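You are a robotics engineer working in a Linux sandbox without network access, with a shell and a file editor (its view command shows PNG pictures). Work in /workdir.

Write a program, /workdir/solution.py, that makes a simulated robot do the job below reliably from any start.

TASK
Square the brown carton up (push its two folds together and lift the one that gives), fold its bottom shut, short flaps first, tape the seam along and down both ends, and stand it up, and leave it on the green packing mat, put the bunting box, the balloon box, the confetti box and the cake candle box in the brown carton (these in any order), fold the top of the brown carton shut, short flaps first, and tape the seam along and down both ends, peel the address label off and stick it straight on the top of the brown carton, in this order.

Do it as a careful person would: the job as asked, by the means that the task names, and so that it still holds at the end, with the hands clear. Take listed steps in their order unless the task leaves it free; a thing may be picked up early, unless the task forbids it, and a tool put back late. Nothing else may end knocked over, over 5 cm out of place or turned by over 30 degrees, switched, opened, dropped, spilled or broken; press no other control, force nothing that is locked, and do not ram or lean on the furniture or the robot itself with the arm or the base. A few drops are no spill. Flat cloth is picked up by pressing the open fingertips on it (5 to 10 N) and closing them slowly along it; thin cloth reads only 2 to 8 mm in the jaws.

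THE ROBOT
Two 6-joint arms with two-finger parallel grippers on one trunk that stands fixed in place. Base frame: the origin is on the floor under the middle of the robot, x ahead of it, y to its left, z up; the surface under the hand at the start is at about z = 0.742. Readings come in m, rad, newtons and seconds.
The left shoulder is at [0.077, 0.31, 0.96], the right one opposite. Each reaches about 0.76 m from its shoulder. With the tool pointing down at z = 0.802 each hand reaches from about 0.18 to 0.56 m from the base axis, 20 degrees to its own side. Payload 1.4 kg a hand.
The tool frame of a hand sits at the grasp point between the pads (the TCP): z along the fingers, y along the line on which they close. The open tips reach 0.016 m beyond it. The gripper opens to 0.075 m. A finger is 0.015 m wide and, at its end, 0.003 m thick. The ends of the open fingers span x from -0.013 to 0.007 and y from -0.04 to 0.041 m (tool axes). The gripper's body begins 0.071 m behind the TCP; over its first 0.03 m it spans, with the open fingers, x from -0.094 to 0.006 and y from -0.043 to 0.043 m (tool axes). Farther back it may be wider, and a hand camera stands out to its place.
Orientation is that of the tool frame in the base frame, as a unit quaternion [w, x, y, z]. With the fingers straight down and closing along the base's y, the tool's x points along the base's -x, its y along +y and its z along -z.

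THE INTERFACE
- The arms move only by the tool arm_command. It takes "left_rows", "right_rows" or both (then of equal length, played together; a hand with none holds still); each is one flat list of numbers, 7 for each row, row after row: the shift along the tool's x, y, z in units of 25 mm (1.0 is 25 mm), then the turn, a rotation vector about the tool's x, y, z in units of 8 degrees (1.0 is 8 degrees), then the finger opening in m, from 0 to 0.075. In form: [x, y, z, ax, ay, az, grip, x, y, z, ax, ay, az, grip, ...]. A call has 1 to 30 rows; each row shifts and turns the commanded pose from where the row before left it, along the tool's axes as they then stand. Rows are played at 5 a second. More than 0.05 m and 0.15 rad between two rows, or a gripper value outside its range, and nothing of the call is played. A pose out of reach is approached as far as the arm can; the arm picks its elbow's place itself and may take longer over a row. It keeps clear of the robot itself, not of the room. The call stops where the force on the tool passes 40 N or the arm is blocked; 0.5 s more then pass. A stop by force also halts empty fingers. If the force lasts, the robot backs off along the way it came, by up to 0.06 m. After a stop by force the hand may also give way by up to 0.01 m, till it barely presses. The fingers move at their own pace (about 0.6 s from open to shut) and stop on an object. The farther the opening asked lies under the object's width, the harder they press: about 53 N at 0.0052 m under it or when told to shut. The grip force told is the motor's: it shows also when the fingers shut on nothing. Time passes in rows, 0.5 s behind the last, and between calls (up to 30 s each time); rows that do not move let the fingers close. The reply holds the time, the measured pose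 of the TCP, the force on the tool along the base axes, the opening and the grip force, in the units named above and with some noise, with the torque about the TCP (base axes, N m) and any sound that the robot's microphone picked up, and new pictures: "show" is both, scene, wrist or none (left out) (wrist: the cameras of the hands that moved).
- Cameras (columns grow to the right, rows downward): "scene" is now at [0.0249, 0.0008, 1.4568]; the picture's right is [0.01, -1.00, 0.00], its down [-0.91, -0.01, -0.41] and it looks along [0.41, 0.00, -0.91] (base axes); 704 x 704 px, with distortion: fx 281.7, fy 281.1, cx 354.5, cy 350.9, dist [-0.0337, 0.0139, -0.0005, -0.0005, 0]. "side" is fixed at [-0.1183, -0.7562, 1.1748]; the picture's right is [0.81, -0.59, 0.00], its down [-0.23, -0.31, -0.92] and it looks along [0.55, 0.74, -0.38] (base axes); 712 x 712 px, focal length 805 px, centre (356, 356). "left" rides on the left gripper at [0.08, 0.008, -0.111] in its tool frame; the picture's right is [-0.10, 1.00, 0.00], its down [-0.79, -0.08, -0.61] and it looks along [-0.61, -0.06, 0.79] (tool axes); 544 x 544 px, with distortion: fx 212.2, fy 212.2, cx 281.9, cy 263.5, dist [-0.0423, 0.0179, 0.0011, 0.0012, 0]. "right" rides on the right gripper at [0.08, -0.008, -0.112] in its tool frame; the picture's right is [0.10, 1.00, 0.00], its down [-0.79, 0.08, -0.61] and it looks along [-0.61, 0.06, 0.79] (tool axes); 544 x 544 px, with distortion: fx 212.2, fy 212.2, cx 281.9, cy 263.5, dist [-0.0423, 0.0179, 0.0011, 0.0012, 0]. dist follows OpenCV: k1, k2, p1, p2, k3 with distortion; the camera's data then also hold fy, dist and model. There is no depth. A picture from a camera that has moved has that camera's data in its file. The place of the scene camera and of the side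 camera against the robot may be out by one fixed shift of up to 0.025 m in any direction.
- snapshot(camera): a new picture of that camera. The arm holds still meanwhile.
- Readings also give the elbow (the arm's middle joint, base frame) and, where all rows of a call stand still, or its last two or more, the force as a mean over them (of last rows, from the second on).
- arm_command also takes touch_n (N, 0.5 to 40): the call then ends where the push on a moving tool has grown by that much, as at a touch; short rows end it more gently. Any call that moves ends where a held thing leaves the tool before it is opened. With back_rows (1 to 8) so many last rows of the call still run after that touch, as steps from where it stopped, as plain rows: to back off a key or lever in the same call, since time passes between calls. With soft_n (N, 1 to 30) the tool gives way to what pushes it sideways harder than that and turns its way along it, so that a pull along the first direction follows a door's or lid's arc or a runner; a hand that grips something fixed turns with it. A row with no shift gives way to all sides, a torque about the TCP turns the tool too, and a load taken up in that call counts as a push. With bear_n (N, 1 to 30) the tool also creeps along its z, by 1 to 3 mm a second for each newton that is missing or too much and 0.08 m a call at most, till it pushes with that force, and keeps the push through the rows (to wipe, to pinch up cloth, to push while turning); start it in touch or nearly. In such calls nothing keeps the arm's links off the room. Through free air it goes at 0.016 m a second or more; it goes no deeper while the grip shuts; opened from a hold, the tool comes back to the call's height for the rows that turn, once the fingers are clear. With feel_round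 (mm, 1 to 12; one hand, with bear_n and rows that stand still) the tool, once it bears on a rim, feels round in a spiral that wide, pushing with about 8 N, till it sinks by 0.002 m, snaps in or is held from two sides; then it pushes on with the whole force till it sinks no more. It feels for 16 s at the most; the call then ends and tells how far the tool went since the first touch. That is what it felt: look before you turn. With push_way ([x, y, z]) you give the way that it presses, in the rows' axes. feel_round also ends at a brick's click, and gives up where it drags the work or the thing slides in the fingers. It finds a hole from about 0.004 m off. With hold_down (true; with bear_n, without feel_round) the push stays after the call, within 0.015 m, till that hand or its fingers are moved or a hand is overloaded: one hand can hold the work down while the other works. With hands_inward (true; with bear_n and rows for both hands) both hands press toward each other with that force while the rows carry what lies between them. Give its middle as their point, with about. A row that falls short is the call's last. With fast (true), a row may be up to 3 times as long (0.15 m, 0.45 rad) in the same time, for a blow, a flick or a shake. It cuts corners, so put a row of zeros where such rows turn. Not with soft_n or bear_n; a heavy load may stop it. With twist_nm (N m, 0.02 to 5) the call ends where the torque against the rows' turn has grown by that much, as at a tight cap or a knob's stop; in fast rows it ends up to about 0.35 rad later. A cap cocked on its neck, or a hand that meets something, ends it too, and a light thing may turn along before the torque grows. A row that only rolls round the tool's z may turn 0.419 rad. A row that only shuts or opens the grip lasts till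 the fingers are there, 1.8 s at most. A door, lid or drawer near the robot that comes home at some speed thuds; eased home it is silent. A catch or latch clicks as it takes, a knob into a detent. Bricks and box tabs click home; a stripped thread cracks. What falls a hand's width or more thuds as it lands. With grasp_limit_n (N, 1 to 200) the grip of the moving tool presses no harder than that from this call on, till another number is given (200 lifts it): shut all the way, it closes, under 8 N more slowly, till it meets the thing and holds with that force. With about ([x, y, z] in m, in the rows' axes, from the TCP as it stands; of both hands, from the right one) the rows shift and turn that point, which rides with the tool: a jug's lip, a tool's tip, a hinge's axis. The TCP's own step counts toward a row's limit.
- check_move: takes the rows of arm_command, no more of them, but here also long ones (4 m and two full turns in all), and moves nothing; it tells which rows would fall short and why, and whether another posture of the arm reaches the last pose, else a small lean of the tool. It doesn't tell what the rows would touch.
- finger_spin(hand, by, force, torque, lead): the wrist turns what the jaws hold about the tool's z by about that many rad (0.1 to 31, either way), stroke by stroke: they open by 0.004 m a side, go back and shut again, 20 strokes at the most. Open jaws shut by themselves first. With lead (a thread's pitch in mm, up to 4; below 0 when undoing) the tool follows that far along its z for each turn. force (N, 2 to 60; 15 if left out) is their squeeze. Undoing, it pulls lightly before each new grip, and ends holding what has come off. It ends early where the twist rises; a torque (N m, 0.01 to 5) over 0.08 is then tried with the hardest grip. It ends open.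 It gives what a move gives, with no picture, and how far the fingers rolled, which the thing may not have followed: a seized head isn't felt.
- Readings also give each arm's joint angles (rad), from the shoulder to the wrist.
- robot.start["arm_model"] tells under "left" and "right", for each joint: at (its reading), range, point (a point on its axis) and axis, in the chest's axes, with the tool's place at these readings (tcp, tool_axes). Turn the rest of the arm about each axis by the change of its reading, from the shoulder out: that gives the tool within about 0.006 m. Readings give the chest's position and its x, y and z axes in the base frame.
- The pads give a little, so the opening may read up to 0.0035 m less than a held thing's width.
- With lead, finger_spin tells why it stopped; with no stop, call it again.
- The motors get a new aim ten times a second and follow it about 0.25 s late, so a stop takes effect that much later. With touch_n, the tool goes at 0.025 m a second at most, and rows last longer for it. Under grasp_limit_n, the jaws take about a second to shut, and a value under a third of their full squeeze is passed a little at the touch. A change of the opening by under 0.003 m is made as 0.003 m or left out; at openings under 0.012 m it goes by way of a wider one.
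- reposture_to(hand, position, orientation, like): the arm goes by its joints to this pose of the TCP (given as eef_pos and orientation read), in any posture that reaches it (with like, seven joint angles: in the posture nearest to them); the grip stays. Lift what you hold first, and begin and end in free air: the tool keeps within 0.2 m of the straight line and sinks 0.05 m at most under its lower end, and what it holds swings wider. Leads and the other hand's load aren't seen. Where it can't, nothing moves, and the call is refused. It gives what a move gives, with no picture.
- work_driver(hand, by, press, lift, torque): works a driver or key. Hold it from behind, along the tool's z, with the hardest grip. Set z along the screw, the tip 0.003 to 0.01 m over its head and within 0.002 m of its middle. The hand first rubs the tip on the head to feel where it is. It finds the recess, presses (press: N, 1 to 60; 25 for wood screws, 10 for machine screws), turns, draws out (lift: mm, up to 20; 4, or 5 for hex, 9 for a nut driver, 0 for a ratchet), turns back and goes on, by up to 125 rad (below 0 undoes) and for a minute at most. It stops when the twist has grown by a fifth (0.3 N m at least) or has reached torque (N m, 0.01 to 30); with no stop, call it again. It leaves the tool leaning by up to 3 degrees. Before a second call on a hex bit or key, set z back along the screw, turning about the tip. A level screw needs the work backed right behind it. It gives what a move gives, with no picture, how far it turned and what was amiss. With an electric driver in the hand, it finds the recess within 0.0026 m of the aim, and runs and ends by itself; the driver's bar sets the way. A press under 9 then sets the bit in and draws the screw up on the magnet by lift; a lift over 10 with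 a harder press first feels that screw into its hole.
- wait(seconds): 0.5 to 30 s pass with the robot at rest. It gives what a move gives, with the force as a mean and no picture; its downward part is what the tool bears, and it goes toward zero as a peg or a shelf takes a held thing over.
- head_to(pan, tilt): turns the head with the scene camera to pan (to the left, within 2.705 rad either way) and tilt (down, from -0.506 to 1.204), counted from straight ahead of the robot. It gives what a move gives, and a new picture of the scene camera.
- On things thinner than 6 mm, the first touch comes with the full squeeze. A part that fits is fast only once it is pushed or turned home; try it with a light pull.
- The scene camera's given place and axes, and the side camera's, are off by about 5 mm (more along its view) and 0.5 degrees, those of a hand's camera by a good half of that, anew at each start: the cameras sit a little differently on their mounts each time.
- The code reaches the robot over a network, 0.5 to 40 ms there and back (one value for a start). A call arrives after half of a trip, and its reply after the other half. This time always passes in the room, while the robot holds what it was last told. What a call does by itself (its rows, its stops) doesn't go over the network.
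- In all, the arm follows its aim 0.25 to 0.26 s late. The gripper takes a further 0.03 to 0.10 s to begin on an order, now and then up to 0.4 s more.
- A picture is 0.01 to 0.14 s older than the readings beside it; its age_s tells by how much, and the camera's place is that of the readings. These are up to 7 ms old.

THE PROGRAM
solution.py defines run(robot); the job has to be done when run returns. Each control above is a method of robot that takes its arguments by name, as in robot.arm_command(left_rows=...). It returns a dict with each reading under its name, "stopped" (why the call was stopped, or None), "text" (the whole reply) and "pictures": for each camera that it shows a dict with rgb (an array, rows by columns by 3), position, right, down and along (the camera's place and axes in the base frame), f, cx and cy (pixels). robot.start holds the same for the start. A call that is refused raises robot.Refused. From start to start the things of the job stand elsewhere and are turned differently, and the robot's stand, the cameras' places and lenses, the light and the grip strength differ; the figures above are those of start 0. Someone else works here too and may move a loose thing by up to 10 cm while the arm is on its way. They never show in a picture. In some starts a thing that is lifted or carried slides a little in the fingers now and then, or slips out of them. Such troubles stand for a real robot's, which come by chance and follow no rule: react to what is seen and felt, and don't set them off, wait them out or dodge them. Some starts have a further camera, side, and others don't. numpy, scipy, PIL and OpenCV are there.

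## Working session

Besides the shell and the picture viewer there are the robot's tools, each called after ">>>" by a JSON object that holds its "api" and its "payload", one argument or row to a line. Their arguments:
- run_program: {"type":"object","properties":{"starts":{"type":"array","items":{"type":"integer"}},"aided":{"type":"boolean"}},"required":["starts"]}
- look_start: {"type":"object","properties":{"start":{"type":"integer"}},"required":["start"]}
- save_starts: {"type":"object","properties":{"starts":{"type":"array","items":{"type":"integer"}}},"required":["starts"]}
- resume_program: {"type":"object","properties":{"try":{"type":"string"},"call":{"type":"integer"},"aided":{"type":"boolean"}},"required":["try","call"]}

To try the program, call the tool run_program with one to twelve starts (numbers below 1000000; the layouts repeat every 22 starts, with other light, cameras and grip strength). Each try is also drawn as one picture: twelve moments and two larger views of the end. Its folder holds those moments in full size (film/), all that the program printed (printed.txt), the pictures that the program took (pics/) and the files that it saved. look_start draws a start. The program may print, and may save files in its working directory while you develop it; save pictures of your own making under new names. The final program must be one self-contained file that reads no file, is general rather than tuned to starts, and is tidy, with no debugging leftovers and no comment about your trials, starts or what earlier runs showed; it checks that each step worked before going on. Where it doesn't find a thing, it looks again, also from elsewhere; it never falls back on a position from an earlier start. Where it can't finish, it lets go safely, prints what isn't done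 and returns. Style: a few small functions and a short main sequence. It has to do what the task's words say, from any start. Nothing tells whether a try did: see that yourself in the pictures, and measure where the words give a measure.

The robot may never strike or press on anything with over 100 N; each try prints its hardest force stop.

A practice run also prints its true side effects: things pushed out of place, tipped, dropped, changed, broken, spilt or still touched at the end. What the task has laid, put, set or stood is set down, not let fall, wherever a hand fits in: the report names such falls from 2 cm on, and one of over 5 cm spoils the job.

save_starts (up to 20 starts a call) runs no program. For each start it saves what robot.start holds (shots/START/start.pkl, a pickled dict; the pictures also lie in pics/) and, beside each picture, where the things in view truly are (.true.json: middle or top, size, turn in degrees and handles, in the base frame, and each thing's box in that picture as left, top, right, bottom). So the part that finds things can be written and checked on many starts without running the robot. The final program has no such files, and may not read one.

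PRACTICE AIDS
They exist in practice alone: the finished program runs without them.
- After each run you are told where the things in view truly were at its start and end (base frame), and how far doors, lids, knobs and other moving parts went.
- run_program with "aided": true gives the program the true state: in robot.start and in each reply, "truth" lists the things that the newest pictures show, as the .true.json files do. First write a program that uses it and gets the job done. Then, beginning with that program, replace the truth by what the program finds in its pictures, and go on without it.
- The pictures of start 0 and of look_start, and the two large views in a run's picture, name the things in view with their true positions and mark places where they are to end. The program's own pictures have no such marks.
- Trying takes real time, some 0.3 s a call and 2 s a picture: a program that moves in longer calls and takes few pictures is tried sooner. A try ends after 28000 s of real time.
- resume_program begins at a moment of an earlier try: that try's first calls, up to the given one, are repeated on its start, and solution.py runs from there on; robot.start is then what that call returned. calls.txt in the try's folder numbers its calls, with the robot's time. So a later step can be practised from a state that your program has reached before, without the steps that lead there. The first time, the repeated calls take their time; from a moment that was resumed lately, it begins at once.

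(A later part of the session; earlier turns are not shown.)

```bash
cd /workdir; cat src/i_flaps.py src/j_gun.py
```

```text
# ---------------------------------------------------------------- folding the flaps

def standing(heading, end):
    """The axes of a carton that stands with this end up and its seam along heading."""
    u = -level(heading)
    return np.column_stack([u, end * Z, cross(u, end * Z)])


def on_flap(carton, name, angle, R, aside, radius=0.055, off=0.0):
    """The pose in which the shut fingertips hold this upper flap at angle, from outside."""
    crease, out, inward = carton.on_flap(name, carton.upper, angle)
    torque = np.clip(0.5 * (angle - carton.flaps[name, carton.upper]), 0, 0.27) * (off == 0)
    return pushing(tips(crease + aside + out * radius - inward * (BOARD / 2 + 0.003 + off), R), inward * torque / radius)


def spread(rig, carton):
    """Bend both long flaps outward at once, so that they leave room for the boxes and the short flaps."""
    s, right, shares = carton.seam, rig.right, np.linspace(0, 1, 6)
    near, far = (carton.flaps[name, carton.upper] * (1 - shares) - last * DEG * shares for name, last in ((carton.near, 33), (carton.far, 36)))
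    left, bend = take_flap(rig, [carton.folded(carton.near, a) for a in [*near, *near[-2:-5:-1]]], carton.near, carton.upper, [rig.left],
                           lambda hand: [(along, 0.058, swing) for along in (0.05, 0.06) for swing in (45, 35, 55, 25)])

    def push(R, along):
        def at(a, off):
            crease, out, inward = carton.on_flap(carton.far, carton.upper, a)
            return pushing(tips(crease + along * s + out * 0.06 + inward * (BOARD / 2 + 0.003 + off), R), inward * max(-8, 30 * (a - far[0])))
        return [raised(at(far[0], 0.02), 0.04)[:3], at(far[0], 0.02), *[at(a, 0) for a in far]]

    path = choose(right, [push(lean(bearing(s) / DEG - 90 + turn, pitch), along) for along in (0, -0.03) for turn in (0, 20) for pitch in (45, 55, 35)],
                  [carton.flap(name, carton.upper) for name in WALLS if name != carton.far], bodies(left, bend[:1] * 2 + bend[:6]), enough=0.012)
    answers = [pushing(pose, other[3] * (-1, -1, 0.6)) for pose, other in zip(bend[1:6], path[3:])]
    rig.travel(right, path[0], carton.blocks())
    rig.move({right: path[1:3]}, speed=0.08)
    rig.move({left: answers, right: path[3:]}, speed=0.06, turn=0.5, rest=3)
    tell(rig, 'spread')  # DEV
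    rig.move({left: bend[6:-1], right: [pose[:3] for pose in path[-2:-5:-1]]}, speed=0.08, turn=0.5)
    rig.move({right: path[1::-1]}, speed=0.1)
    lead(rig, left, bend[-2:])
    return carton.folded(carton.near, -12 * DEG).folded(carton.far, -12 * DEG)


def stroke(rig, carton, hand, last, insets, hold, lever):
    """Push this hand's short flap in up to the angle last, at one of these distances from the near wall.

    The fingertips rub along the flap so that they draw the walls square for it.
    The other hand, in the pose hold, answers the level part of the push lever times over."""
    s, square, holder = carton.seam, carton.but(skew=90 * DEG), rig.other(hand)
    name, yaw = carton.facing(hand.s * s), bearing(-hand.s * s) / DEG
    blocks = [*rig.things.values(), *[square.flap(wall, carton.upper) for wall in ("front", "back")]]
    first = carton.flaps[name, carton.upper]
    lagging = (carton.wall(carton.far).p - carton.wall(carton.near).p) @ s * hand.s > 0
    radii = (0.056, 0.056, 0.064, 0.052) if lagging else (0.06, 0.06, 0.054, 0.052)

    def arc(turn, steepest, inset):
        def at(now, a, off=0.0):
            across = now.wall(name).R[:, 0] * np.sign(now.wall(name).R[0, 0])
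            R = lean(yaw + hand.s * turn, np.interp(a / DEG, (70, 120), (35, steepest)))
            return on_flap(now, name, a, R, across * (inset - WIDE / 2), np.interp(a / DEG, (0, 60, 90, 112), radii), off)
        return [at(carton, first, 0.025), at(carton, first, 0.001), *[at(square, a) for a in np.linspace(first + 0.15, last, 9)]]

    path = choose(hand, [arc(*way) for way in product((0, 15, 30), (58, 50), insets)], blocks, [holder.body(holder.pose)], enough=0.006)
    rig.travel(hand, path[0][:3], carton.blocks())
    rig.settle({hand: path[0][:3]}, within=0.002)
    answers = [pushing(hold, hold[3] - lever * pose[3] * (1, 1, 0) * (pose[3] @ s * hand.s < 0)) for pose in path[1:]]
    rig.move({hand: path[1:], holder: answers}, speed=0.06, turn=0.5, rest=1)
    rig.move({hand: [pose[:3] for pose in path[-2:-7:-1]] + [backed(raised(path[-6], 0.015), 0.04)], holder: [hold]}, speed=0.12)
    return carton.folded(name, min(last - 29 * DEG, 72 * DEG))


def fold_right(rig, carton):
    """Fold the right short flap while the left hand holds the near flap.

    A first stroke creases it close to the held corner, where the push can't shear the walls."""
    left, hold = take_near_flap(rig, [carton], [rig.left])
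    carton = stroke(rig, carton, rig.right, 55 * DEG, (0.035, 0.043), pushing(hold[0], -2 * Z), 1)
    carton = stroke(rig, carton, rig.right, 120 * DEG, (0.075, 0.09), pushing(hold[0], -2 * Z), 1)
    lead(rig, left, hold)
    return carton


def fold_left(rig, carton):
    """Fold the left short flap, while the right hand straddles its wall and holds its flap down in the carton, which locks it square."""
    s, right = carton.seam, rig.right
    crease = carton.on_flap(carton.facing(-s), carton.upper)[0] + 0.03 * cross(Z, s)

    def straddle(R):
        return [tips(crease + 0.016 * s + 0.045 * Z, R, 0.05), tips(crease + 0.016 * s - 0.008 * Z, R, 0.05),
                pushing(tips(crease + 0.023 * s - 0.026 * Z, R, 0.05), -5 * Z)]

    path = choose(right, [straddle(lean(bearing(s) / DEG - 90, pitch)) for pitch in (85, 75, 95, 67)],
                  [carton.flap(wall, carton.upper) for wall in ("front", "back")], enough=0.006)
    rig.travel(right, path[0], carton.blocks())
    rig.settle({right: path[0]}, within=0.002)
    rig.move({right: path[1:]}, speed=0.06)
    tell(rig, 'braced')  # DEV
    carton = stroke(rig, carton, rig.left, 120 * DEG, (0.06, 0.075), path[-1], 1.4)
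    rig.move({right: path[1::-1]}, speed=0.1)
    return carton


def tuck(rig, carton):
    """Hold both short flaps down with the open right hand, and crease the near flap over them."""
    s, right = carton.seam, rig.right
    steps = [carton.folded(carton.near, a) for a in np.r_[np.linspace(carton.flaps[carton.near, carton.upper], 72 * DEG, 7), 42 * DEG]]
    left, fold = take_flap(rig, steps, carton.near, carton.upper, [rig.left],
                           lambda hand: [(LONG / 2 - 0.02, 0.056, swing) for swing in (85, 75, 95)])
    spot = carton.middle + (TALL / 2 - BOARD / 2) * Z + 0.03 * cross(s, Z)

    def press(R):
        return [tips(spot + 0.05 * Z, R, OPEN), pushing(tips(spot - 0.006 * Z, R, OPEN), -6 * Z)]

    path = choose(right, [press(lean(bearing(s) / DEG - 90, pitch)) for pitch in (80, 72, 65, 58, 52)],
                  [step.flap(wall, carton.upper) for step in steps for wall in ("front", "back")], bodies(left, fold[-3:-2]), enough=0.006)
    rig.travel(right, path[0], carton.blocks())
    rig.settle({right: path[0]})
    rig.move({right: path[1:]}, speed=0.05, rest=1)
    tell(rig, 'pressed')  # DEV
    rig.move({left: fold[:-2]}, speed=0.08, turn=0.4, rest=10)
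    tell(rig, 'tucked')  # DEV
    rig.move({right: path[:1]}, speed=0.1)
    lead(rig, left, fold[-2:])
    return steps[-1]


def fold_long(rig, carton):
    """Shut the near flap and then the far one, and leave the left hand's fingers on the two of them."""
    left, right = rig.hands
    s, things = carton.seam, list(rig.things.values())
    yaw = bearing(s) / DEG

    def arc(name, R, along):
        start = carton.flaps[name, carton.upper]
        return [on_flap(carton, name, start, R, along * s, 0.06, off=0.025)] + [
            on_flap(carton, name, a, R, along * s, 0.06) for a in np.linspace(start, 90 * DEG, int(4 - start / 0.3) + 5)]

    hook = choose(left, [arc(carton.far, lean(yaw - 180 + turn, pitch), LONG / 2 - 0.025)
                         for turn in (0, 10, 20) for pitch in (30, 22)], things)
    push = choose(right, [arc(carton.near, lean(yaw - 90 + turn, pitch), along)
                          for along in (0.0, -0.02) for turn in (25, 40, 10) for pitch in (50, 60)], things, bodies(left, hook), enough=0.012)
    rig.travel(right, push[0][:3], carton.blocks())
    rig.move({right: push[1:] + [pushing(push[-1], -16 * Z)]}, speed=0.06, rest=1)
    carton = carton.folded(carton.near, 90 * DEG)
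    rig.travel(left, hook[0][:3], carton.blocks())
    rig.move({left: hook[1:]}, speed=0.06, rest=1)
    tell(rig, 'long in')  # DEV
    hold = tips(carton.middle + (TALL / 2 + 0.005) * Z + (LONG / 2 - 0.025) * s, hook[0][1], 0.034)
    rig.move({left: [raised(hold, 0.003), pushing(hold, -12 * Z)]}, speed=0.02, rest=2)
    rig.move({right: [backed(push[-1], 0.06)]}, speed=0.1)
    return carton.but(skew=88 * DEG, flaps={**carton.flaps, **{(wall, carton.upper): 90 * DEG for wall in WALLS}})


# ---------------------------------------------------------------- the tape gun

ROLLER, ROLLER_RADIUS, HANDLE, GUN_WEIGHT = V(0.1415, -0.0505, 0), 0.012, V(-0.045, -0.0175, -0.004), 3.9
GUN_CENTRE, AIMS = V(0.02, -0.005, 0), (0.003, 0.01, -0.005)
GUN = np.array([(f, -0.0175, 0, 0.019) for f in (-0.138, -0.11, -0.08, -0.05, -0.02)]
               + [(0.04 + 0.03 * np.cos(a), 0.008 + 0.03 * np.sin(a), 0, 0.029) for a in np.arange(8) * np.pi / 4]
               + [(f, l, z, 0.014) for f, l in ((0.1415, -0.0505), (0.115, -0.03)) for z in (-0.014, 0.014)])


def lying_gun(handle, yaw):
    R = rot(yaw * Z)
    return Gun(handle - R @ HANDLE, R)


def take_gun(rig, blocks, facing, then=()):
    """Grip the lying gun's handle from above, the fingers' slope toward its nose (0) or its end (180), fit to lay it then so."""
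    hand, gun = rig.right, rig.things["gun"]

    def ways():
        for pitch in (90, 80, 70, 60, 50) if facing == 0 else (90,):
            R = lean(facing, pitch)
            poses = [(g.p + g.R @ (HANDLE - 0.025 * X * (facing == 0)), g.R @ R, 0.05) for g in (gun, *then)]
            yield [raised(poses[0], 0.06), *poses]

    path = choose(hand, ways(), [thing for thing in rig.things.values() if thing is not gun] + blocks)[1:]
    reach_for(rig, hand, "gun", path[0], blocks)
    rig.move({hand: path[:1]}, speed=0.08, rest=1)
    if abs(rig.grip(hand, 0.0, grasp_limit_n=200) - 0.022) > 0.004:
        raise Failed("the fingers missed the gun's handle")
    p, R = V(*path[0][0][:2], hand.pose[0][2]), path[0][1]
    del rig.things["gun"]
    hand.hold(np.column_stack([(gun.p + GUN[:, :3] @ gun.R.T - p) @ R, GUN[:, 3]]), GUN_WEIGHT, (gun.p + gun.R @ GUN_CENTRE - p) @ R, path[0])
    return path, ((p - gun.p) @ gun.R, gun.R.T @ R)


def move_gun(rig, carton, goal):
    """Lay the gun like goal."""
    gun, hand, blocks = rig.things["gun"], rig.right, carton.blocks()
    start, end = gun.p + gun.R @ HANDLE, goal.p + goal.R @ HANDLE
    first, last = bearing(gun.R[:, 0]), bearing(goal.R[:, 0])
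    path, _ = take_gun(rig, blocks, 0, [lying_gun(start + (end - start) * t, first + (last - first) * t) for t in np.linspace(0, 1, 7)[1:]])
    rig.move({hand: [raised(pose, 0.06)[:2] for pose in path]}, speed=0.08, turn=0.5)
    set_down(rig, hand, path[-1], blocks)
    rig.things["gun"] = goal
    return carton


def gun_pose(grip, roller, s, rise, force=0 * Z):
    """The hand's pose that has the roller at a point and pressing with a force, and the handle leading along s and raised by rise degrees."""
    nose, left = -s * np.cos(rise * DEG) - Z * np.sin(rise * DEG), Z * np.cos(rise * DEG) - s * np.sin(rise * DEG)
    G = np.column_stack([nose, left, cross(nose, left)])
    p = roller + G @ (grip[0] - ROLLER)
    return p, G @ grip[1], 0.0, np.r_[force, cross(roller - p, force)]


def roller_of(hand):
    return hand.body(hand.pose)[-4:-2, :3].mean(0)


def tape(rig, carton, aside, depth=0.055):
    """Roll one strip up the right wall, along the seam and down the left wall, aimed so far aside.

    The left hand starts on the two long flaps. The strip counts as whole if it was heard to unwind on each stretch and not to snap."""
    left, right = rig.hands
    s, away, blocks, things = carton.seam, cross(carton.seam, Z), carton.blocks(), list(rig.things.values())
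    top, end, r, sounds = carton.top + aside * away, LONG / 2 + BOARD, ROLLER_RADIUS, []
    gun, facing = rig.things["gun"], left.pose[1]

    def hold(along, force, height=0.004):
        return pushing(tips(carton.top + along * s + height * Z, facing, 0.034), -force * Z)

    def roll(along, height, rise, onward=0.0, down=0.0):
        return gun_pose(grip, top + along * s + height * Z, s, rise, onward * s - down * Z)

    def stretch(*legs, reached=-np.inf):
        for leg in legs:
            rig.move(leg, speed=0.04)
            right.trim = right.trim - 0.8 * away * ((roller_of(right) - top) @ away)
        sounds.append(set(rig.heard))
        rig.heard.clear()
        if (roller_of(right) - top) @ s < reached - 0.018:
            raise Failed("the roller is stuck")

    def last_wall(rise):
        return [roll(end - 0.012, r, rise, 0, 6), roll(end, r, rise, 0, 4.5), roll(end + 0.011, 0.007, rise, 0, 1.5),
                roll(end + r + 0.002, -0.008, rise), roll(end + r, -0.015, rise, -5.5), roll(end + r, -depth - 0.005, rise, -5.5)]

    rig.move({left: [hold(0.08, 9), hold(0, 9), hold(0, 20)]}, speed=0.06)
    lying, grip = take_gun(rig, blocks, 180)
    rig.move({right: [raised(lying[0], 0.1)[:2]]}, speed=0.1)
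    ready = roll(-end - 0.04, -depth, 90)
    rig.travel(right, ready[:3], blocks)
    rig.settle({right: ready}, within=0.002)
    gun_log(rig, carton, aside)  # DEV
    rig.move({right: [roll(-end - r, -depth, 95), roll(-end - r, -depth, 95, 5.5)]}, speed=0.04, rest=2)
    wall = roller_of(right)
    rig.heard.clear()
    rig.move({right: [roll(-end - r, 0, 90, 5.5), roll(-end - 0.008, 0.01, 88, 3)]}, speed=0.04)
    for height in (0.001, 0.004, 0.007, 0.01):
        rig.move({right: [roll(-end - 0.004, r + height, 86, 1.5), roll(0.016 - end, r + height, 83, 1)]}, speed=0.04)
        if (roller_of(right) - wall) @ s > 0.011:
            break
    else:
        raise Failed("the roller doesn't get over the edge")
    rig.heard.discard("snap")
    stretch({right: [roll(0.016 - end, r, 83, 1, 3.5), roll(0.026 - end, r, 80, 0.8, 5.5)]}, reached=0.026 - end)
    stretch({right: [roll(-0.065, r, 75, 0, 7)]}, {right: [roll(-0.035, r, 70, 0, 7)], left: [hold(0.055, 9)]},
            {right: [roll(0, r, 70, 0, 7)], left: [hold(0.095, 9)]}, reached=-0.005)
    gun_log(rig, carton, aside)  # DEV
    rig.move({left: [hold(0.1, 0, 0.01), hold(0.2, 0)]}, speed=0.1)
    rig.travel(left, overhead(left), blocks)
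    finish = choose(right, [last_wall(rise) for rise in (22, 27, 32)], things, enough=0.02)
    stretch({right: [roll(0.03, r, 55, 0, 6.5)]}, {right: [roll(0.062, r, 40, 0, 6.5)]}, {right: finish[:1]}, reached=end - 0.012)
    gun_log(rig, carton, aside)  # DEV
    spots = [carton.top + along * s - 0.055 * away + 0.003 * Z for along in (0, -0.03)]
    presses = [tips(spot, lean(yaw, pitch)) for spot, pitch, yaw in product(spots, (45, 55, 35), (-30, -15, -45))]
    above, press, firmly = choose(left, [[raised(press, 0.04), press, pushing(press, -18 * Z)] for press in presses], (),
                                  [np.vstack(bodies(right, finish + [right.command(pose) for pose in finish]))])
    rig.travel(left, above, blocks)
    rig.move({left: [press, firmly]}, speed=0.06, rest=1)
    stretch({right: finish[1:-1]})
    stretch({right: finish[-1:]})
    rig.whole_strip = "snap" not in set.union(*sounds) and all("rip" in heard for heard in sounds[:3] + sounds[4:])
    say('   strip', rig.whole_strip, sounds, 'last z %.0f' % ((roller_of(right) - top)[2] * 1000))  # DEV
    rig.move({right: [roll(end + r + 0.02, -depth, 27)]}, speed=0.04)
    rig.move({left: [press, above]}, speed=0.1)
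    rig.travel(left, overhead(left), blocks)
    rig.move({right: [roll(end + 0.045, -depth - 0.005, 52), roll(end + 0.05, 0.07, 55), roll(0, 0.07, 65)]}, speed=0.1)
    set_down(rig, right, lying[0], blocks)
    rig.things["gun"] = gun
    return carton
```

```bash
cd /workdir; cat src/k_boxes.py src/l_label.py src/f_watch.py
```

```text
# ---------------------------------------------------------------- the boxes

def box_grip(box, pitch, along, opening, roll=0):
    """The pose that has the box between the pads, along so far from its middle, the fingers pointing down toward its x."""
    height = max(box.half[2] - 0.008, 0.019 - box.half[2] + 0.4 * opening * abs(np.sin(roll * DEG)))
    return box.p + box.R @ V(along, 0, height), box.R @ rot(roll * DEG * X) @ lean(0, pitch), opening


def both_ways(box):
    return box, Block(box.p, box.R @ rot(np.pi * Z), box.half)


def filling(box):
    """Balls of no size all over the box."""
    return np.column_stack([box.points(np.array(list(product((-1, -0.5, 0, 0.5, 1), (-1, 0, 1), (-1, 1))))), np.zeros(30)])


def take_box(rig, hand, name, pose, blocks):
    """Grip the box in this pose and lift it."""
    reach_for(rig, hand, name, pose, blocks)
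    rig.move({hand: [pose]}, speed=0.08, rest=1)
    rig.grip(hand, 0.0, grasp_limit_n=12)
    check_grip(hand, name)
    corners = rig.things.pop(name).points(np.array(list(product((-1, 0, 1), (-1, 1), (-1, 1)))))
    hand.hold(np.column_stack([(corners - pose[0]) @ pose[1], np.zeros(len(corners))]), 0.4, source=pose)
    rig.move({hand: [raised(pose, 0.06)[:2]]}, speed=0.1)
    check_grip(hand, name)


def check_grip(hand, name):
    if abs(hand.opening + 0.001 - BOXES[name][1]) > 0.005:
        raise Failed(f"the {name} isn't in the fingers")


def easy_to_take(hand, box, around):
    """Whether the slanting grip with which a box is laid in the carton has room here."""
    return any(margin(hand, [pick, raised(pick, 0.06)], around, floor=0.006) > 0.006
               for pick in [box_grip(side, 50, 0.015, OPEN) for side in both_ways(box)])


def lies_well(rig, hand, name, box, reserved):
    """Whether a box that lies so is out of the reserved blocks, and easy to take."""
    others = [thing for key, thing in rig.things.items() if key != name]
    return min(block.clearance(filling(box)) for block in reserved) > 0.004 and easy_to_take(hand, box, others + reserved[1:])


def set_aside(rig, carton, hand, name, reserved):
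    """Move the box to the nearest spot where it lies well."""
    box, blocks = rig.things[name], carton.blocks()
    others = [thing for key, thing in rig.things.items() if key != name]

    def free(there):
        P, roomy = filling(there)[:, :3] - rig.mat, Block(there.p, there.R, there.half + (0.008, 0.008, 0))
        return (P[:, 0].min() > -0.185 and abs(P[:, 1]).max() < 0.625
                and min(block.clearance(filling(there)) for block in others + blocks) > 0.035 and lies_well(rig, hand, name, roomy, reserved))

    spots = [Block(V(x, hand.s * y, box.p[2]), rot(yaw * DEG * Z), box.half)
             for x in rig.mat[0] + np.arange(-0.15, 0.2, 0.02) for y in np.arange(0.25, 0.71, 0.025) for yaw in (0, 90, 45, -45)]
    spots.sort(key=lambda there: np.linalg.norm(there.p - box.p) - 0.5 * abs(there.p[1]))
    picks = [(pitch, box_grip(start, pitch, 0, OPEN, roll))
             for roll in (0, 12, -12, 22, -22) for pitch in (85, 65, 45) for start in both_ways(box)]
    picks = [(pitch, pick) for pitch, pick in picks if margin(hand, [raised(pick, 0.06), pick], others + blocks) > 0.004][:3]
    ways = ([pick, *[raised(box_grip(end, pitch, 0, OPEN), height) for height in (0.06, 0.002)]]
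            for there in filter(free, spots) for pitch, pick in picks for end in both_ways(there))
    pick, _, place = choose(hand, ways, others + blocks, enough=0.004)
    take_box(rig, hand, name, pick, blocks)
    set_down(rig, hand, place, blocks)
    return carton


def stowing(hand, carton, box, row):
    """Ways to lay a box flat in the carton's half that is farther from the hand, in the far row (1) or the near one (-1)."""
    onward, away = -hand.s * carton.seam, cross(carton.seam, Z)
    middle = carton.middle + onward * (LONG / 2 - 0.009 - box.half[0]) - (TALL / 2 - 1.5 * BOARD - box.half[2]) * Z
    places = ((0.038, 15), (0.034, 12), (0.03, 8)) if row > 0 else ((0.027, 6), (0.023, 0))
    for (across, tilt), pitch, grip in product(places, (50, 45, 55, 40), (0.064, 0.056, 0.072)):
        there = Block(middle + row * across * away + box.half[1] * np.sin(tilt * DEG) * Z,
                      rot(row * tilt * DEG * -carton.seam) @ rot(bearing(onward) * Z), box.half)
        along = min(grip - (middle - carton.middle) @ onward, box.half[0] - 0.012)
        pose = box_grip(there, pitch, along, 2 * box.half[1] + 0.006)
        yield there, (pitch, along), [(pose[0] + height * Z - row * away * inward, *pose[1:])
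                                      for height, inward in ((0.195, across), (0.14, across), (0.09, 0.7 * across), (0.045, 0.005), (0, 0))]


def stow(rig, carton, hand, name, row):
    """Put one box in the carton; on its way down to the near row, it shoves its neighbour to the far wall."""
    box, blocks = rig.things[name], carton.blocks()
    around = [thing for key, thing in rig.things.items() if key != name] + blocks
    inside = blocks + [Block(carton.spot(*block.p), carton.R @ block.R, block.half) for block in rig.stowed.values()]
    offers = []
    for there, grip, path in stowing(hand, carton, box, row):
        room = margin(hand, path, inside, floor=-0.005)
        for side in both_ways(box):
            pick = box_grip(side, *grip, OPEN)
            offers.append((min(room + 0.005, margin(hand, [pick, raised(pick, 0.06)], around)), pick, there, path))
    room, pick, there, path = max(offers, key=lambda offer: offer[0])
    say('   stow', name, '%.3f' % room, why(hand, path, inside), '|', why(hand, [pick, raised(pick, 0.06)], around))  # DEV
    if room < -0.003:
        raise Failed(f"there is no room to put the {name} in")
    take_box(rig, hand, name, pick, blocks)
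    rig.travel(hand, (*path[0][:2], 0.0), blocks)
    rig.settle({hand: path[0][:2]}, within=0.002)
    confirm(rig, carton)
    down, away = [pose[:2] for pose in path[1:]], cross(carton.seam, Z)
    if row < 0:
        low = raised(down[-1], 2 * list(rig.stowed.values())[-1].half[2] - 0.008)
        down[-1:-1] = [low, (low[0] + away * ((carton.middle - there.p) @ away - 0.004), low[1]), low]
    rig.move({hand: down}, speed=0.08, rest=1)
    check_grip(hand, name)
    if hand.pose[0][2] > down[-1][0][2] + 0.012:
        raise Failed(f"the {name} doesn't go down")
    hand.hold()
    rig.stowed[name] = Block((V(*there.p[:2], MAT_TOP + 2 * BOARD + box.half[2]) + 0.008 * (row > 0) * away - carton.p) @ carton.R,
                             carton.R.T @ rot(bearing(carton.seam) * Z), box.half - 0.004 * Y)
    rig.grip(hand, path[-1][2])
    rig.move({hand: path[-2::-1]}, speed=0.1)
    return carton


# ---------------------------------------------------------------- the label

TAB, FREE = 0.013, 0.078
LABEL_BALLS = np.array([(x, y, 0.1, 0.01) for x in (-0.03, 0.03) for y in (-0.04, 0.04)])


def laying(carton, pitch, camera):
    """The path that brings the pinched label down along the seam, its free end first, and then draws the fingers out."""
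    s = carton.seam
    R, end = lean(bearing(-s) / DEG, pitch, camera), label_spot(carton).p - s * LABEL[0] / 2
    way = [tips(end + FREE * (s * np.cos(a) + Z * np.sin(a)) - R[:, 2] * (LABEL[0] - TAB - FREE), R)
           for a in np.linspace(pitch + 30, 0, 7) * DEG]
    return [raised(way[0], 0.03), *way, (way[-1][0] + 0.03 * s, R, 0.012), (way[-1][0] + 0.045 * s + 0.03 * Z, R, 0.012)]


def peeling(label, pitch, camera):
    """The path that pinches the end of the label that stands out from the feeder, and draws the label up and off."""
    onward = label.R[:, 0]
    tab = label.p - onward * (LABEL[0] / 2 - TAB)
    pinch = tips(tab, lean(bearing(onward) / DEG, pitch, camera), 0.03)
    step = onward * (1 - np.cos((pitch + 10) * DEG)) + Z * np.sin((pitch + 10) * DEG)
    return [backed(pinch, 0.04), pinch, tips(tab + 0.1 * step, pinch[1]), tips(tab + 0.1 * step + 0.08 * Z, pinch[1])]


def peel(rig, label, path, blocks):
    hand = rig.left
    rig.travel(hand, path[0], [*blocks, label])
    rig.settle({hand: path[0]})
    rig.move({hand: path[1:2]}, speed=0.05, rest=1)
    rig.grip(hand, 0.0, grasp_limit_n=200)
    rig.move({hand: path[2:]}, speed=0.05, rest=1)
    tell(rig, 'peeled')  # DEV
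    hand.hold(LABEL_BALLS)


def stick(rig, carton, lay):
    """Lay the held label down along the path, let go of it under the other hand's fingers, and rub it down."""
    left, right = rig.hands
    s, blocks, middle = carton.seam, carton.blocks(), label_spot(carton).p

    def rub(along, opening, force=5, height=0.003):
        return pushing(tips(middle + along * s + height * Z, R, opening), -force * Z)

    def wipe(start, end, opening):
        return [rub(start, opening, 0, 0.013), rub(start, opening, 0), rub(start, opening), rub(end, opening), rub(end, opening, 0, 0.013)]

    rig.travel(left, lay[0], blocks)
    rig.settle({left: lay[0]})
    left.hold()
    if shows_label(head_view(rig), label_on(rig.things["feeder"])):
        raise Failed("the label is still on its feeder")
    rig.move({left: lay[1:-2]}, speed=0.04, rest=1)
    tell(rig, 'laid')  # DEV
    R = choose(right, [[tips(middle + along * s + 0.003 * Z, lean(bearing(s) / DEG - turn, pitch), 0.05) for along in (-0.015, -0.053, 0.053)]
                       for turn in (0, 20) for pitch in (50, 60, 40)], list(rig.things.values()), [*bodies(left, lay[-3:-1]), left.body(parked(left))],
               enough=0.012)[0][1]
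    rig.travel(right, rub(-0.015, 0.05, 0, 0.03)[:3], blocks)
    rig.move({right: wipe(-0.015, -0.053, 0.05) + [rub(-0.015, 0.05, 0, 0.013), rub(-0.015, 0.05, 0), rub(-0.015, 0.05)]}, speed=0.05, rest=1)
    rig.grip(left, 0.012)
    rig.move({left: lay[-2:]}, speed=0.04)
    tell(rig, 'away')  # DEV
    park(rig, left, carton)
    rig.move({right: [rub(-0.015, 0.05, 0, 0.013), *wipe(0.053, -0.053, 0.05), *wipe(0.053, -0.053, 0.016), rub(-0.053, 0.016, 0, 0.04)]}, speed=0.05)
    return carton


def put_label(rig, carton, label):
    hand, things, ways = rig.left, list(rig.things.values()), []
    around = [thing for name, thing in rig.things.items() if name != "feeder"] + carton.blocks()
    for camera in (-90, 90):
        with contextlib.suppress(Failed):
            take = choose(hand, [peeling(label, pitch, camera) for pitch in (30, 22, 15, 8)], around, enough=0.015)
            lay = choose(hand, [laying(carton, pitch, camera) for pitch in (25, 30, 20, 16)], things, enough=0.015)
            ways.append((min(margin(hand, take, around), margin(hand, lay, things), 0.015) - 0.01 * take[0][1][2, 2], take, lay))
    if not ways:
        raise Failed("the label can't be reached")
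    _, take, lay = max(ways, key=lambda way: way[0])
    say('   label', '%.3f' % _, np.arcsin([-take[0][1][2, 2], -lay[0][1][2, 2]]) / DEG, take[0][1][:, 0], why(hand, take, around), '|', why(hand, lay, things))  # DEV
    peel(rig, label, take, carton.blocks())
    return stick(rig, carton, lay)


# ---------------------------------------------------------------- keeping an eye on the table

def head_view(rig):
    cam = Camera(rig.call("snapshot", camera="scene")["pictures"]["scene"])
    return View(cam.moved(rig.head_error, cam.p), np.vstack([hand.body(hand.pose) for hand in rig.hands]))


def other_views(rig):
    """Turn the head to one way after the other, and place each of its pictures by the mat."""
    for pan, tilt in ((0, 1.15), (0, 0.95), (0.3, 1.1), (-0.3, 1.1), (0, 1.1)):
        cam = Camera(rig.call("head_to", pan=pan, tilt=tilt)["pictures"]["scene"])
        if rig.mat is None:
            rig.mat = find_mat(cam)
            if rig.mat is None:
                continue
            calibrate(rig)
        fit = fit_to_mat(cam, rig.mat, cam.p, np.r_[[0.02] * 3, [0.012] * 3], rough=True)
        if fit is not None and rig.drawings is None:
            rig.head_error = fit[0]
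        if rig.head_error is not None:
            yield head_view(rig)


def find_thing(view, mat, name):
    if name == "feeder":
        return find_feeder(view, table_zone(view.cam, mat, (-0.15, 0), (0.42, 0.66)))
    zone = table_zone(view.cam, mat)
    return find_gun(view, zone) if name == "gun" else find_block(view, name, BOXES[name], zone)


def still_there(view, mat, name, thing):
    """How well the picture agrees with the thing lying where it did, from 0 to 1."""
    zone = table_zone(view.cam, thing.p, (-0.2, -0.2), (0.2, 0.2)) & table_zone(view.cam, mat)
    if name == "gun":
        return view.agreement(reds_in(view, zone), [thing.p + points @ thing.R.T for points in GUN_PARTS[:2]])
    mask = view.patch("dark" if name == "feeder" else name, zone)
    return 0.0 if mask is None else view.agreement(mask, [thing.points(CORNERS)])


def reach_for(rig, hand, name, pose, blocks):
    """Bring the hand over the pose in which it is to grip this thing, and make sure that the thing is still there."""
    rig.travel(hand, raised(pose, 0.06), blocks)
    rig.settle({hand: raised(pose, 0.045)}, within=0.002)
    share = still_there(View(rig.look(hand)), rig.mat, name, rig.things[name])
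    wrist_log(rig, hand, name, share)  # DEV
    if share < 0.45:
        raise Failed(f"the {name} has moved")


def find_flat_carton(view, mat):
    flat, votes = Carton(V(0, 0, MAT_TOP + BOARD), LYING), view.votes(view.coloured("carton"))
    mask = view.patch("carton", table_zone(view.cam, mat, (-0.3, -0.3), (0.25, 0.3)))
    if mask is None:
        return None
    return flat.placed(*best_place(view, mask, flat.middle[2], lambda p, R: view.match(votes, flat.placed(p, R).blocks()), np.arange(-150, 30, 10)))


def outline(cam, carton, rim):
    """The pixels that the carton covers, and so many more round it."""
    hull = cv2.convexHull(cam.pixel(np.vstack([block.points(CORNERS) for block in carton.blocks()])).astype(np.int32))
    return cv2.dilate(cv2.fillConvexPoly(np.zeros(cam.image.shape[:2], np.uint8), hull, 1), np.ones((2 * rim + 1,) * 2)) > 0


def on_board(cam, mask, board):
    rays = cam.ray(np.argwhere(mask)[:, ::-1] * 1.0) if mask.any() else np.zeros((0, 3))
    return cam.p + rays * (((board.points(-X) - cam.p) @ board.R[:, 0]) / (rays @ board.R[:, 0]))[:, None]


def survey(rig):
    """Find the mat, measure the hands and the head against it, and find the things."""
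    rig.swing({hand: parked(hand) for hand in rig.hands})
    for view in other_views(rig):
        found = {name: find_thing(view, rig.mat, name) for name in [*BOXES, "gun", "feeder"] if name not in rig.things}
        rig.things.update({name: thing for name, thing in found.items() if thing}, board=find_board(view, rig.mat))
        rig.carton = find_flat_carton(view, rig.mat)
        if rig.carton and all(found.values()):
            drawn = view.coloured("carton") & ~outline(view.cam, rig.carton, 3) & table_zone(view.cam, rig.mat, (0.16, -0.42), (1.2, 0.5))
            rig.drawings, rig.gun_home = on_board(view.cam, drawn, rig.things["board"]), rig.things["gun"]
            return
    raise Failed("not all things were found")


def carton_votes(rig, view):
    """For each pixel, 1 where it shows the carton, -1 where it doesn't, and 0 where it can't tell."""
    unknown = (view.dark | np.any([view.coloured(name) for name in BOXES], 0)).astype(np.uint8)
    if rig.carton.shut(TOP):
        cv2.fillConvexPoly(unknown, cv2.convexHull(view.cam.pixel(label_spot(rig.carton).points(CORNERS * 1.2)).astype(np.int32)), 1)
    other = np.zeros_like(unknown)
    columns, rows = view.cam.pixel(rig.drawings).round().astype(int).clip(0, V(*other.shape[::-1]).astype(int) - 1).T
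    other[rows, columns] = 1
    if "gun" in rig.things:
        roll = view.cam.pixel(rig.things["gun"].p + GUN_PARTS[2] * 1.1 @ rig.things["gun"].R.T)
        cv2.fillConvexPoly(other, cv2.convexHull(roll.astype(np.int32)), 1)
    return view.votes(view.coloured("carton"), unknown > 0) * (cv2.dilate(other, np.ones((3, 3))) == 0)


def misfit(view, votes, carton):
    """The pixels that speak against the carton standing so, as a share of those that it covers."""
    solids = [block.points(CORNERS) for block in carton.blocks()]
    brown, other = (cv2.erode((votes * sign > 0).astype(np.float32), np.ones((3, 3))) for sign in (1, -1))
    brown *= outline(view.cam, carton, 25)
    return (view.cover(other, solids) + brown.sum() - view.cover(brown, solids)) / max(view.cover(abs(votes), solids), 1)


def confirm(rig, carton):
    """Make sure that the carton still stands where it was seen."""
    view = head_view(rig)
    wrong = misfit(view, carton_votes(rig, view), carton)
    say('   confirm %.3f' % wrong)  # DEV
    if wrong > 0.09:
        raise Failed("the carton has moved")


def shows_tape(view, carton):
    """Whether a strip of stronger colour runs along the whole seam."""
    spots = carton.top + np.linspace(-0.09, 0.09, 10)[:, None, None] * carton.seam + V(-0.01, 0.01, -0.06, 0.06)[:, None] * cross(Z, carton.seam)
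    strength = sample(view.strength, view.cam.pixel(spots))
    say('   tape', strength.T[:, ::3].ravel().round(2))  # DEV
    return (strength[:, :2].mean(1) > np.median(strength[:, 2:]) + 0.1).mean() > 0.85


def label_spot(carton):
    """The label as it is to lie: on the near half of the top, along the seam."""
    return Block(carton.top + 0.033 * cross(Z, carton.seam), rot(bearing(carton.seam) * Z), V(*LABEL / 2, 0.0002))


def shows_label(view, label):
    """Whether it is mostly white there, but for the end that may stand out over an edge."""
    uv = view.cam.pixel(label.points(np.array(list(product(np.linspace(-0.3, 0.8, 12), np.linspace(-0.8, 0.8, 9), [0])))))
    white = (sample(view.strength, uv) < 0.17) & (sample(view.light, uv) > 0.65)
    say('   label share %.2f' % white.mean())  # DEV
    return white.mean() > 0.6


def follow_things(rig, view):
    """Find again those things on the table that no longer lie where they did, unless an arm hides them."""
    for name in [*BOXES, "gun", "feeder"]:
        if name in rig.things and view.cover((~view.bare).astype(np.float32), [rig.things[name].points(CORNERS)]) > 60:
            continue
        if name not in rig.stowed and (name not in rig.things or still_there(view, rig.mat, name, rig.things[name]) < 0.72):
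            thing = find_thing(view, rig.mat, name)
            say('   refind', name, name in rig.things and (still_there(view, rig.mat, name, rig.things[name]), rig.things[name].p), thing and (still_there(view, rig.mat, name, thing), thing.p))  # DEV
            if thing and still_there(view, rig.mat, name, thing) > 0.6:
                rig.things[name] = thing


def tipped(carton):
    """The carton as it would lie or stand if it had tipped over toward the robot or away from it."""
    for angle in (np.pi / 2, -np.pi / 2):
        fallen = carton.placed(carton.middle, rot(carton.seam * angle) @ carton.R)
        lowest = min(block.points(CORNERS)[:, 2].min() for block in fallen.blocks())
        yield fallen.but(p=fallen.p + (MAT_TOP - lowest) * Z)


def anywhere(view, votes, guess):
    """Of all turns of the guess, each moved onto the largest brown patch, the one that fits best."""
    mask = view.patch("carton", (votes > 0) & table_zone(view.cam, guess.middle, (-0.3, -0.35), (0.3, 0.35)))
    if mask is None:
        return guess

    def moved(turn):
        carton = guess.placed(guess.middle, rot(turn * Z) @ guess.R)
        here, there = (view.cam.on_level(np.argwhere(part).mean(0)[::-1], guess.middle[2]) for part in (outline(view.cam, carton, 0), mask))
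        return carton.but(p=carton.p + there - here)

    return max(map(moved, np.arange(-84, 85, 6) * DEG), key=lambda carton: view.match(votes, carton.blocks()))


def best_fit(view, votes, expected, before):
    """The carton that the picture shows: as expected, as before, tipped over, or any of these elsewhere."""
    fits = [fit_carton(view, votes, expected)]
    if misfit(view, votes, fits[0][0]) > 0.02 or not fits[0][0].like(expected, 0.03, 8 * DEG):
        guesses = [expected] + [before] * (not (before.like(expected, 0.01) and abs(before.skew - expected.skew) < 0.2))
        if expected.skew > 60 * DEG and abs(before.R[2] @ expected.R[2]) > 0.5:
            guesses += tipped(before)
        fits += [fit_carton(view, votes, start) for start in guesses[1:] + [anywhere(view, votes, guess) for guess in guesses]]
    return max(fits, key=lambda fit: fit[1])[0]


def see(rig, expected, before):
    """Look how the carton stands now, with other turns of the head where it doesn't show plainly."""
    for view in joined([head_view(rig)], other_views(rig)):
        follow_things(rig, view)
        votes = carton_votes(rig, view)
        rig.carton = best_fit(view, votes, expected, before)
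        seen_log(rig, view, votes, expected, before, rig.carton)  # DEV
        if misfit(view, votes, rig.carton) < 0.06:
            return rig.carton
        expected, before = rig.carton, expected
    raise Failed("the carton doesn't show as it should")
```

```bash
cd /workdir; grep -n "strip\|^> \|trouble" runs/088_start10/log.txt | cut -c1-200 | tail -32; ls runs/088_start10/pics | grep side | tail -42 | tr '\n' ' '
```

```text
37:> shift
42:> fold_walls
48:> move_gun
54:> upend
60:> fold_right
65:> fold_left
70:> tuck
77:> fold_long
81:> tape
86:   strip True [{'rip'}, {'rip'}, {'rip'}, {'rip'}, {'rip'}] last z -54
93:> lay_over
101:> upend
107:> spread
113:> stow cake candle box
120:> stow bunting box
127:> stow balloon box
134:> stow confetti box
142:> slide
147:> fold_right
152:> fold_left
157:> tuck
165:> fold_long
169:> tape
175:   strip False [{'rip'}, {'rip'}, {'rip'}, {'rip'}, {'snap', 'rip'}] last z -56
180:> fold_long
184:> tape
190:   strip False [{'rip'}, {'rip'}, {'rip'}, {'rip'}, {'snap', 'rip'}] last z -58
196:> fold_long
200:> tape
206:   strip False [{'rip'}, {'rip'}, {'rip'}, {'rip'}, {'snap', 'rip'}] last z -57
215:> put_label
237:> move_gun
583_side.json 583_side.png 592_side.json 592_side.png 599_side.json 599_side.png 619_side.json 619_side.png 624_side.json 624_side.png 630_side.json 630_side.png 643_side.json 643_side.png 652_side.json 652_side.png 659_side.json 659_side.png 679_side.json 679_side.png 688_side.json 688_side.png 696_side.json 696_side.png 702_side.json 702_side.png 709_side.json 709_side.png 712_side.json 712_side.png 721_side.json 721_side.png 724_side.json 724_side.png 727_side.json 727_side.png 733_side.json 733_side.png 736_side.json 736_side.png 756_side.json 756_side.png 
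```

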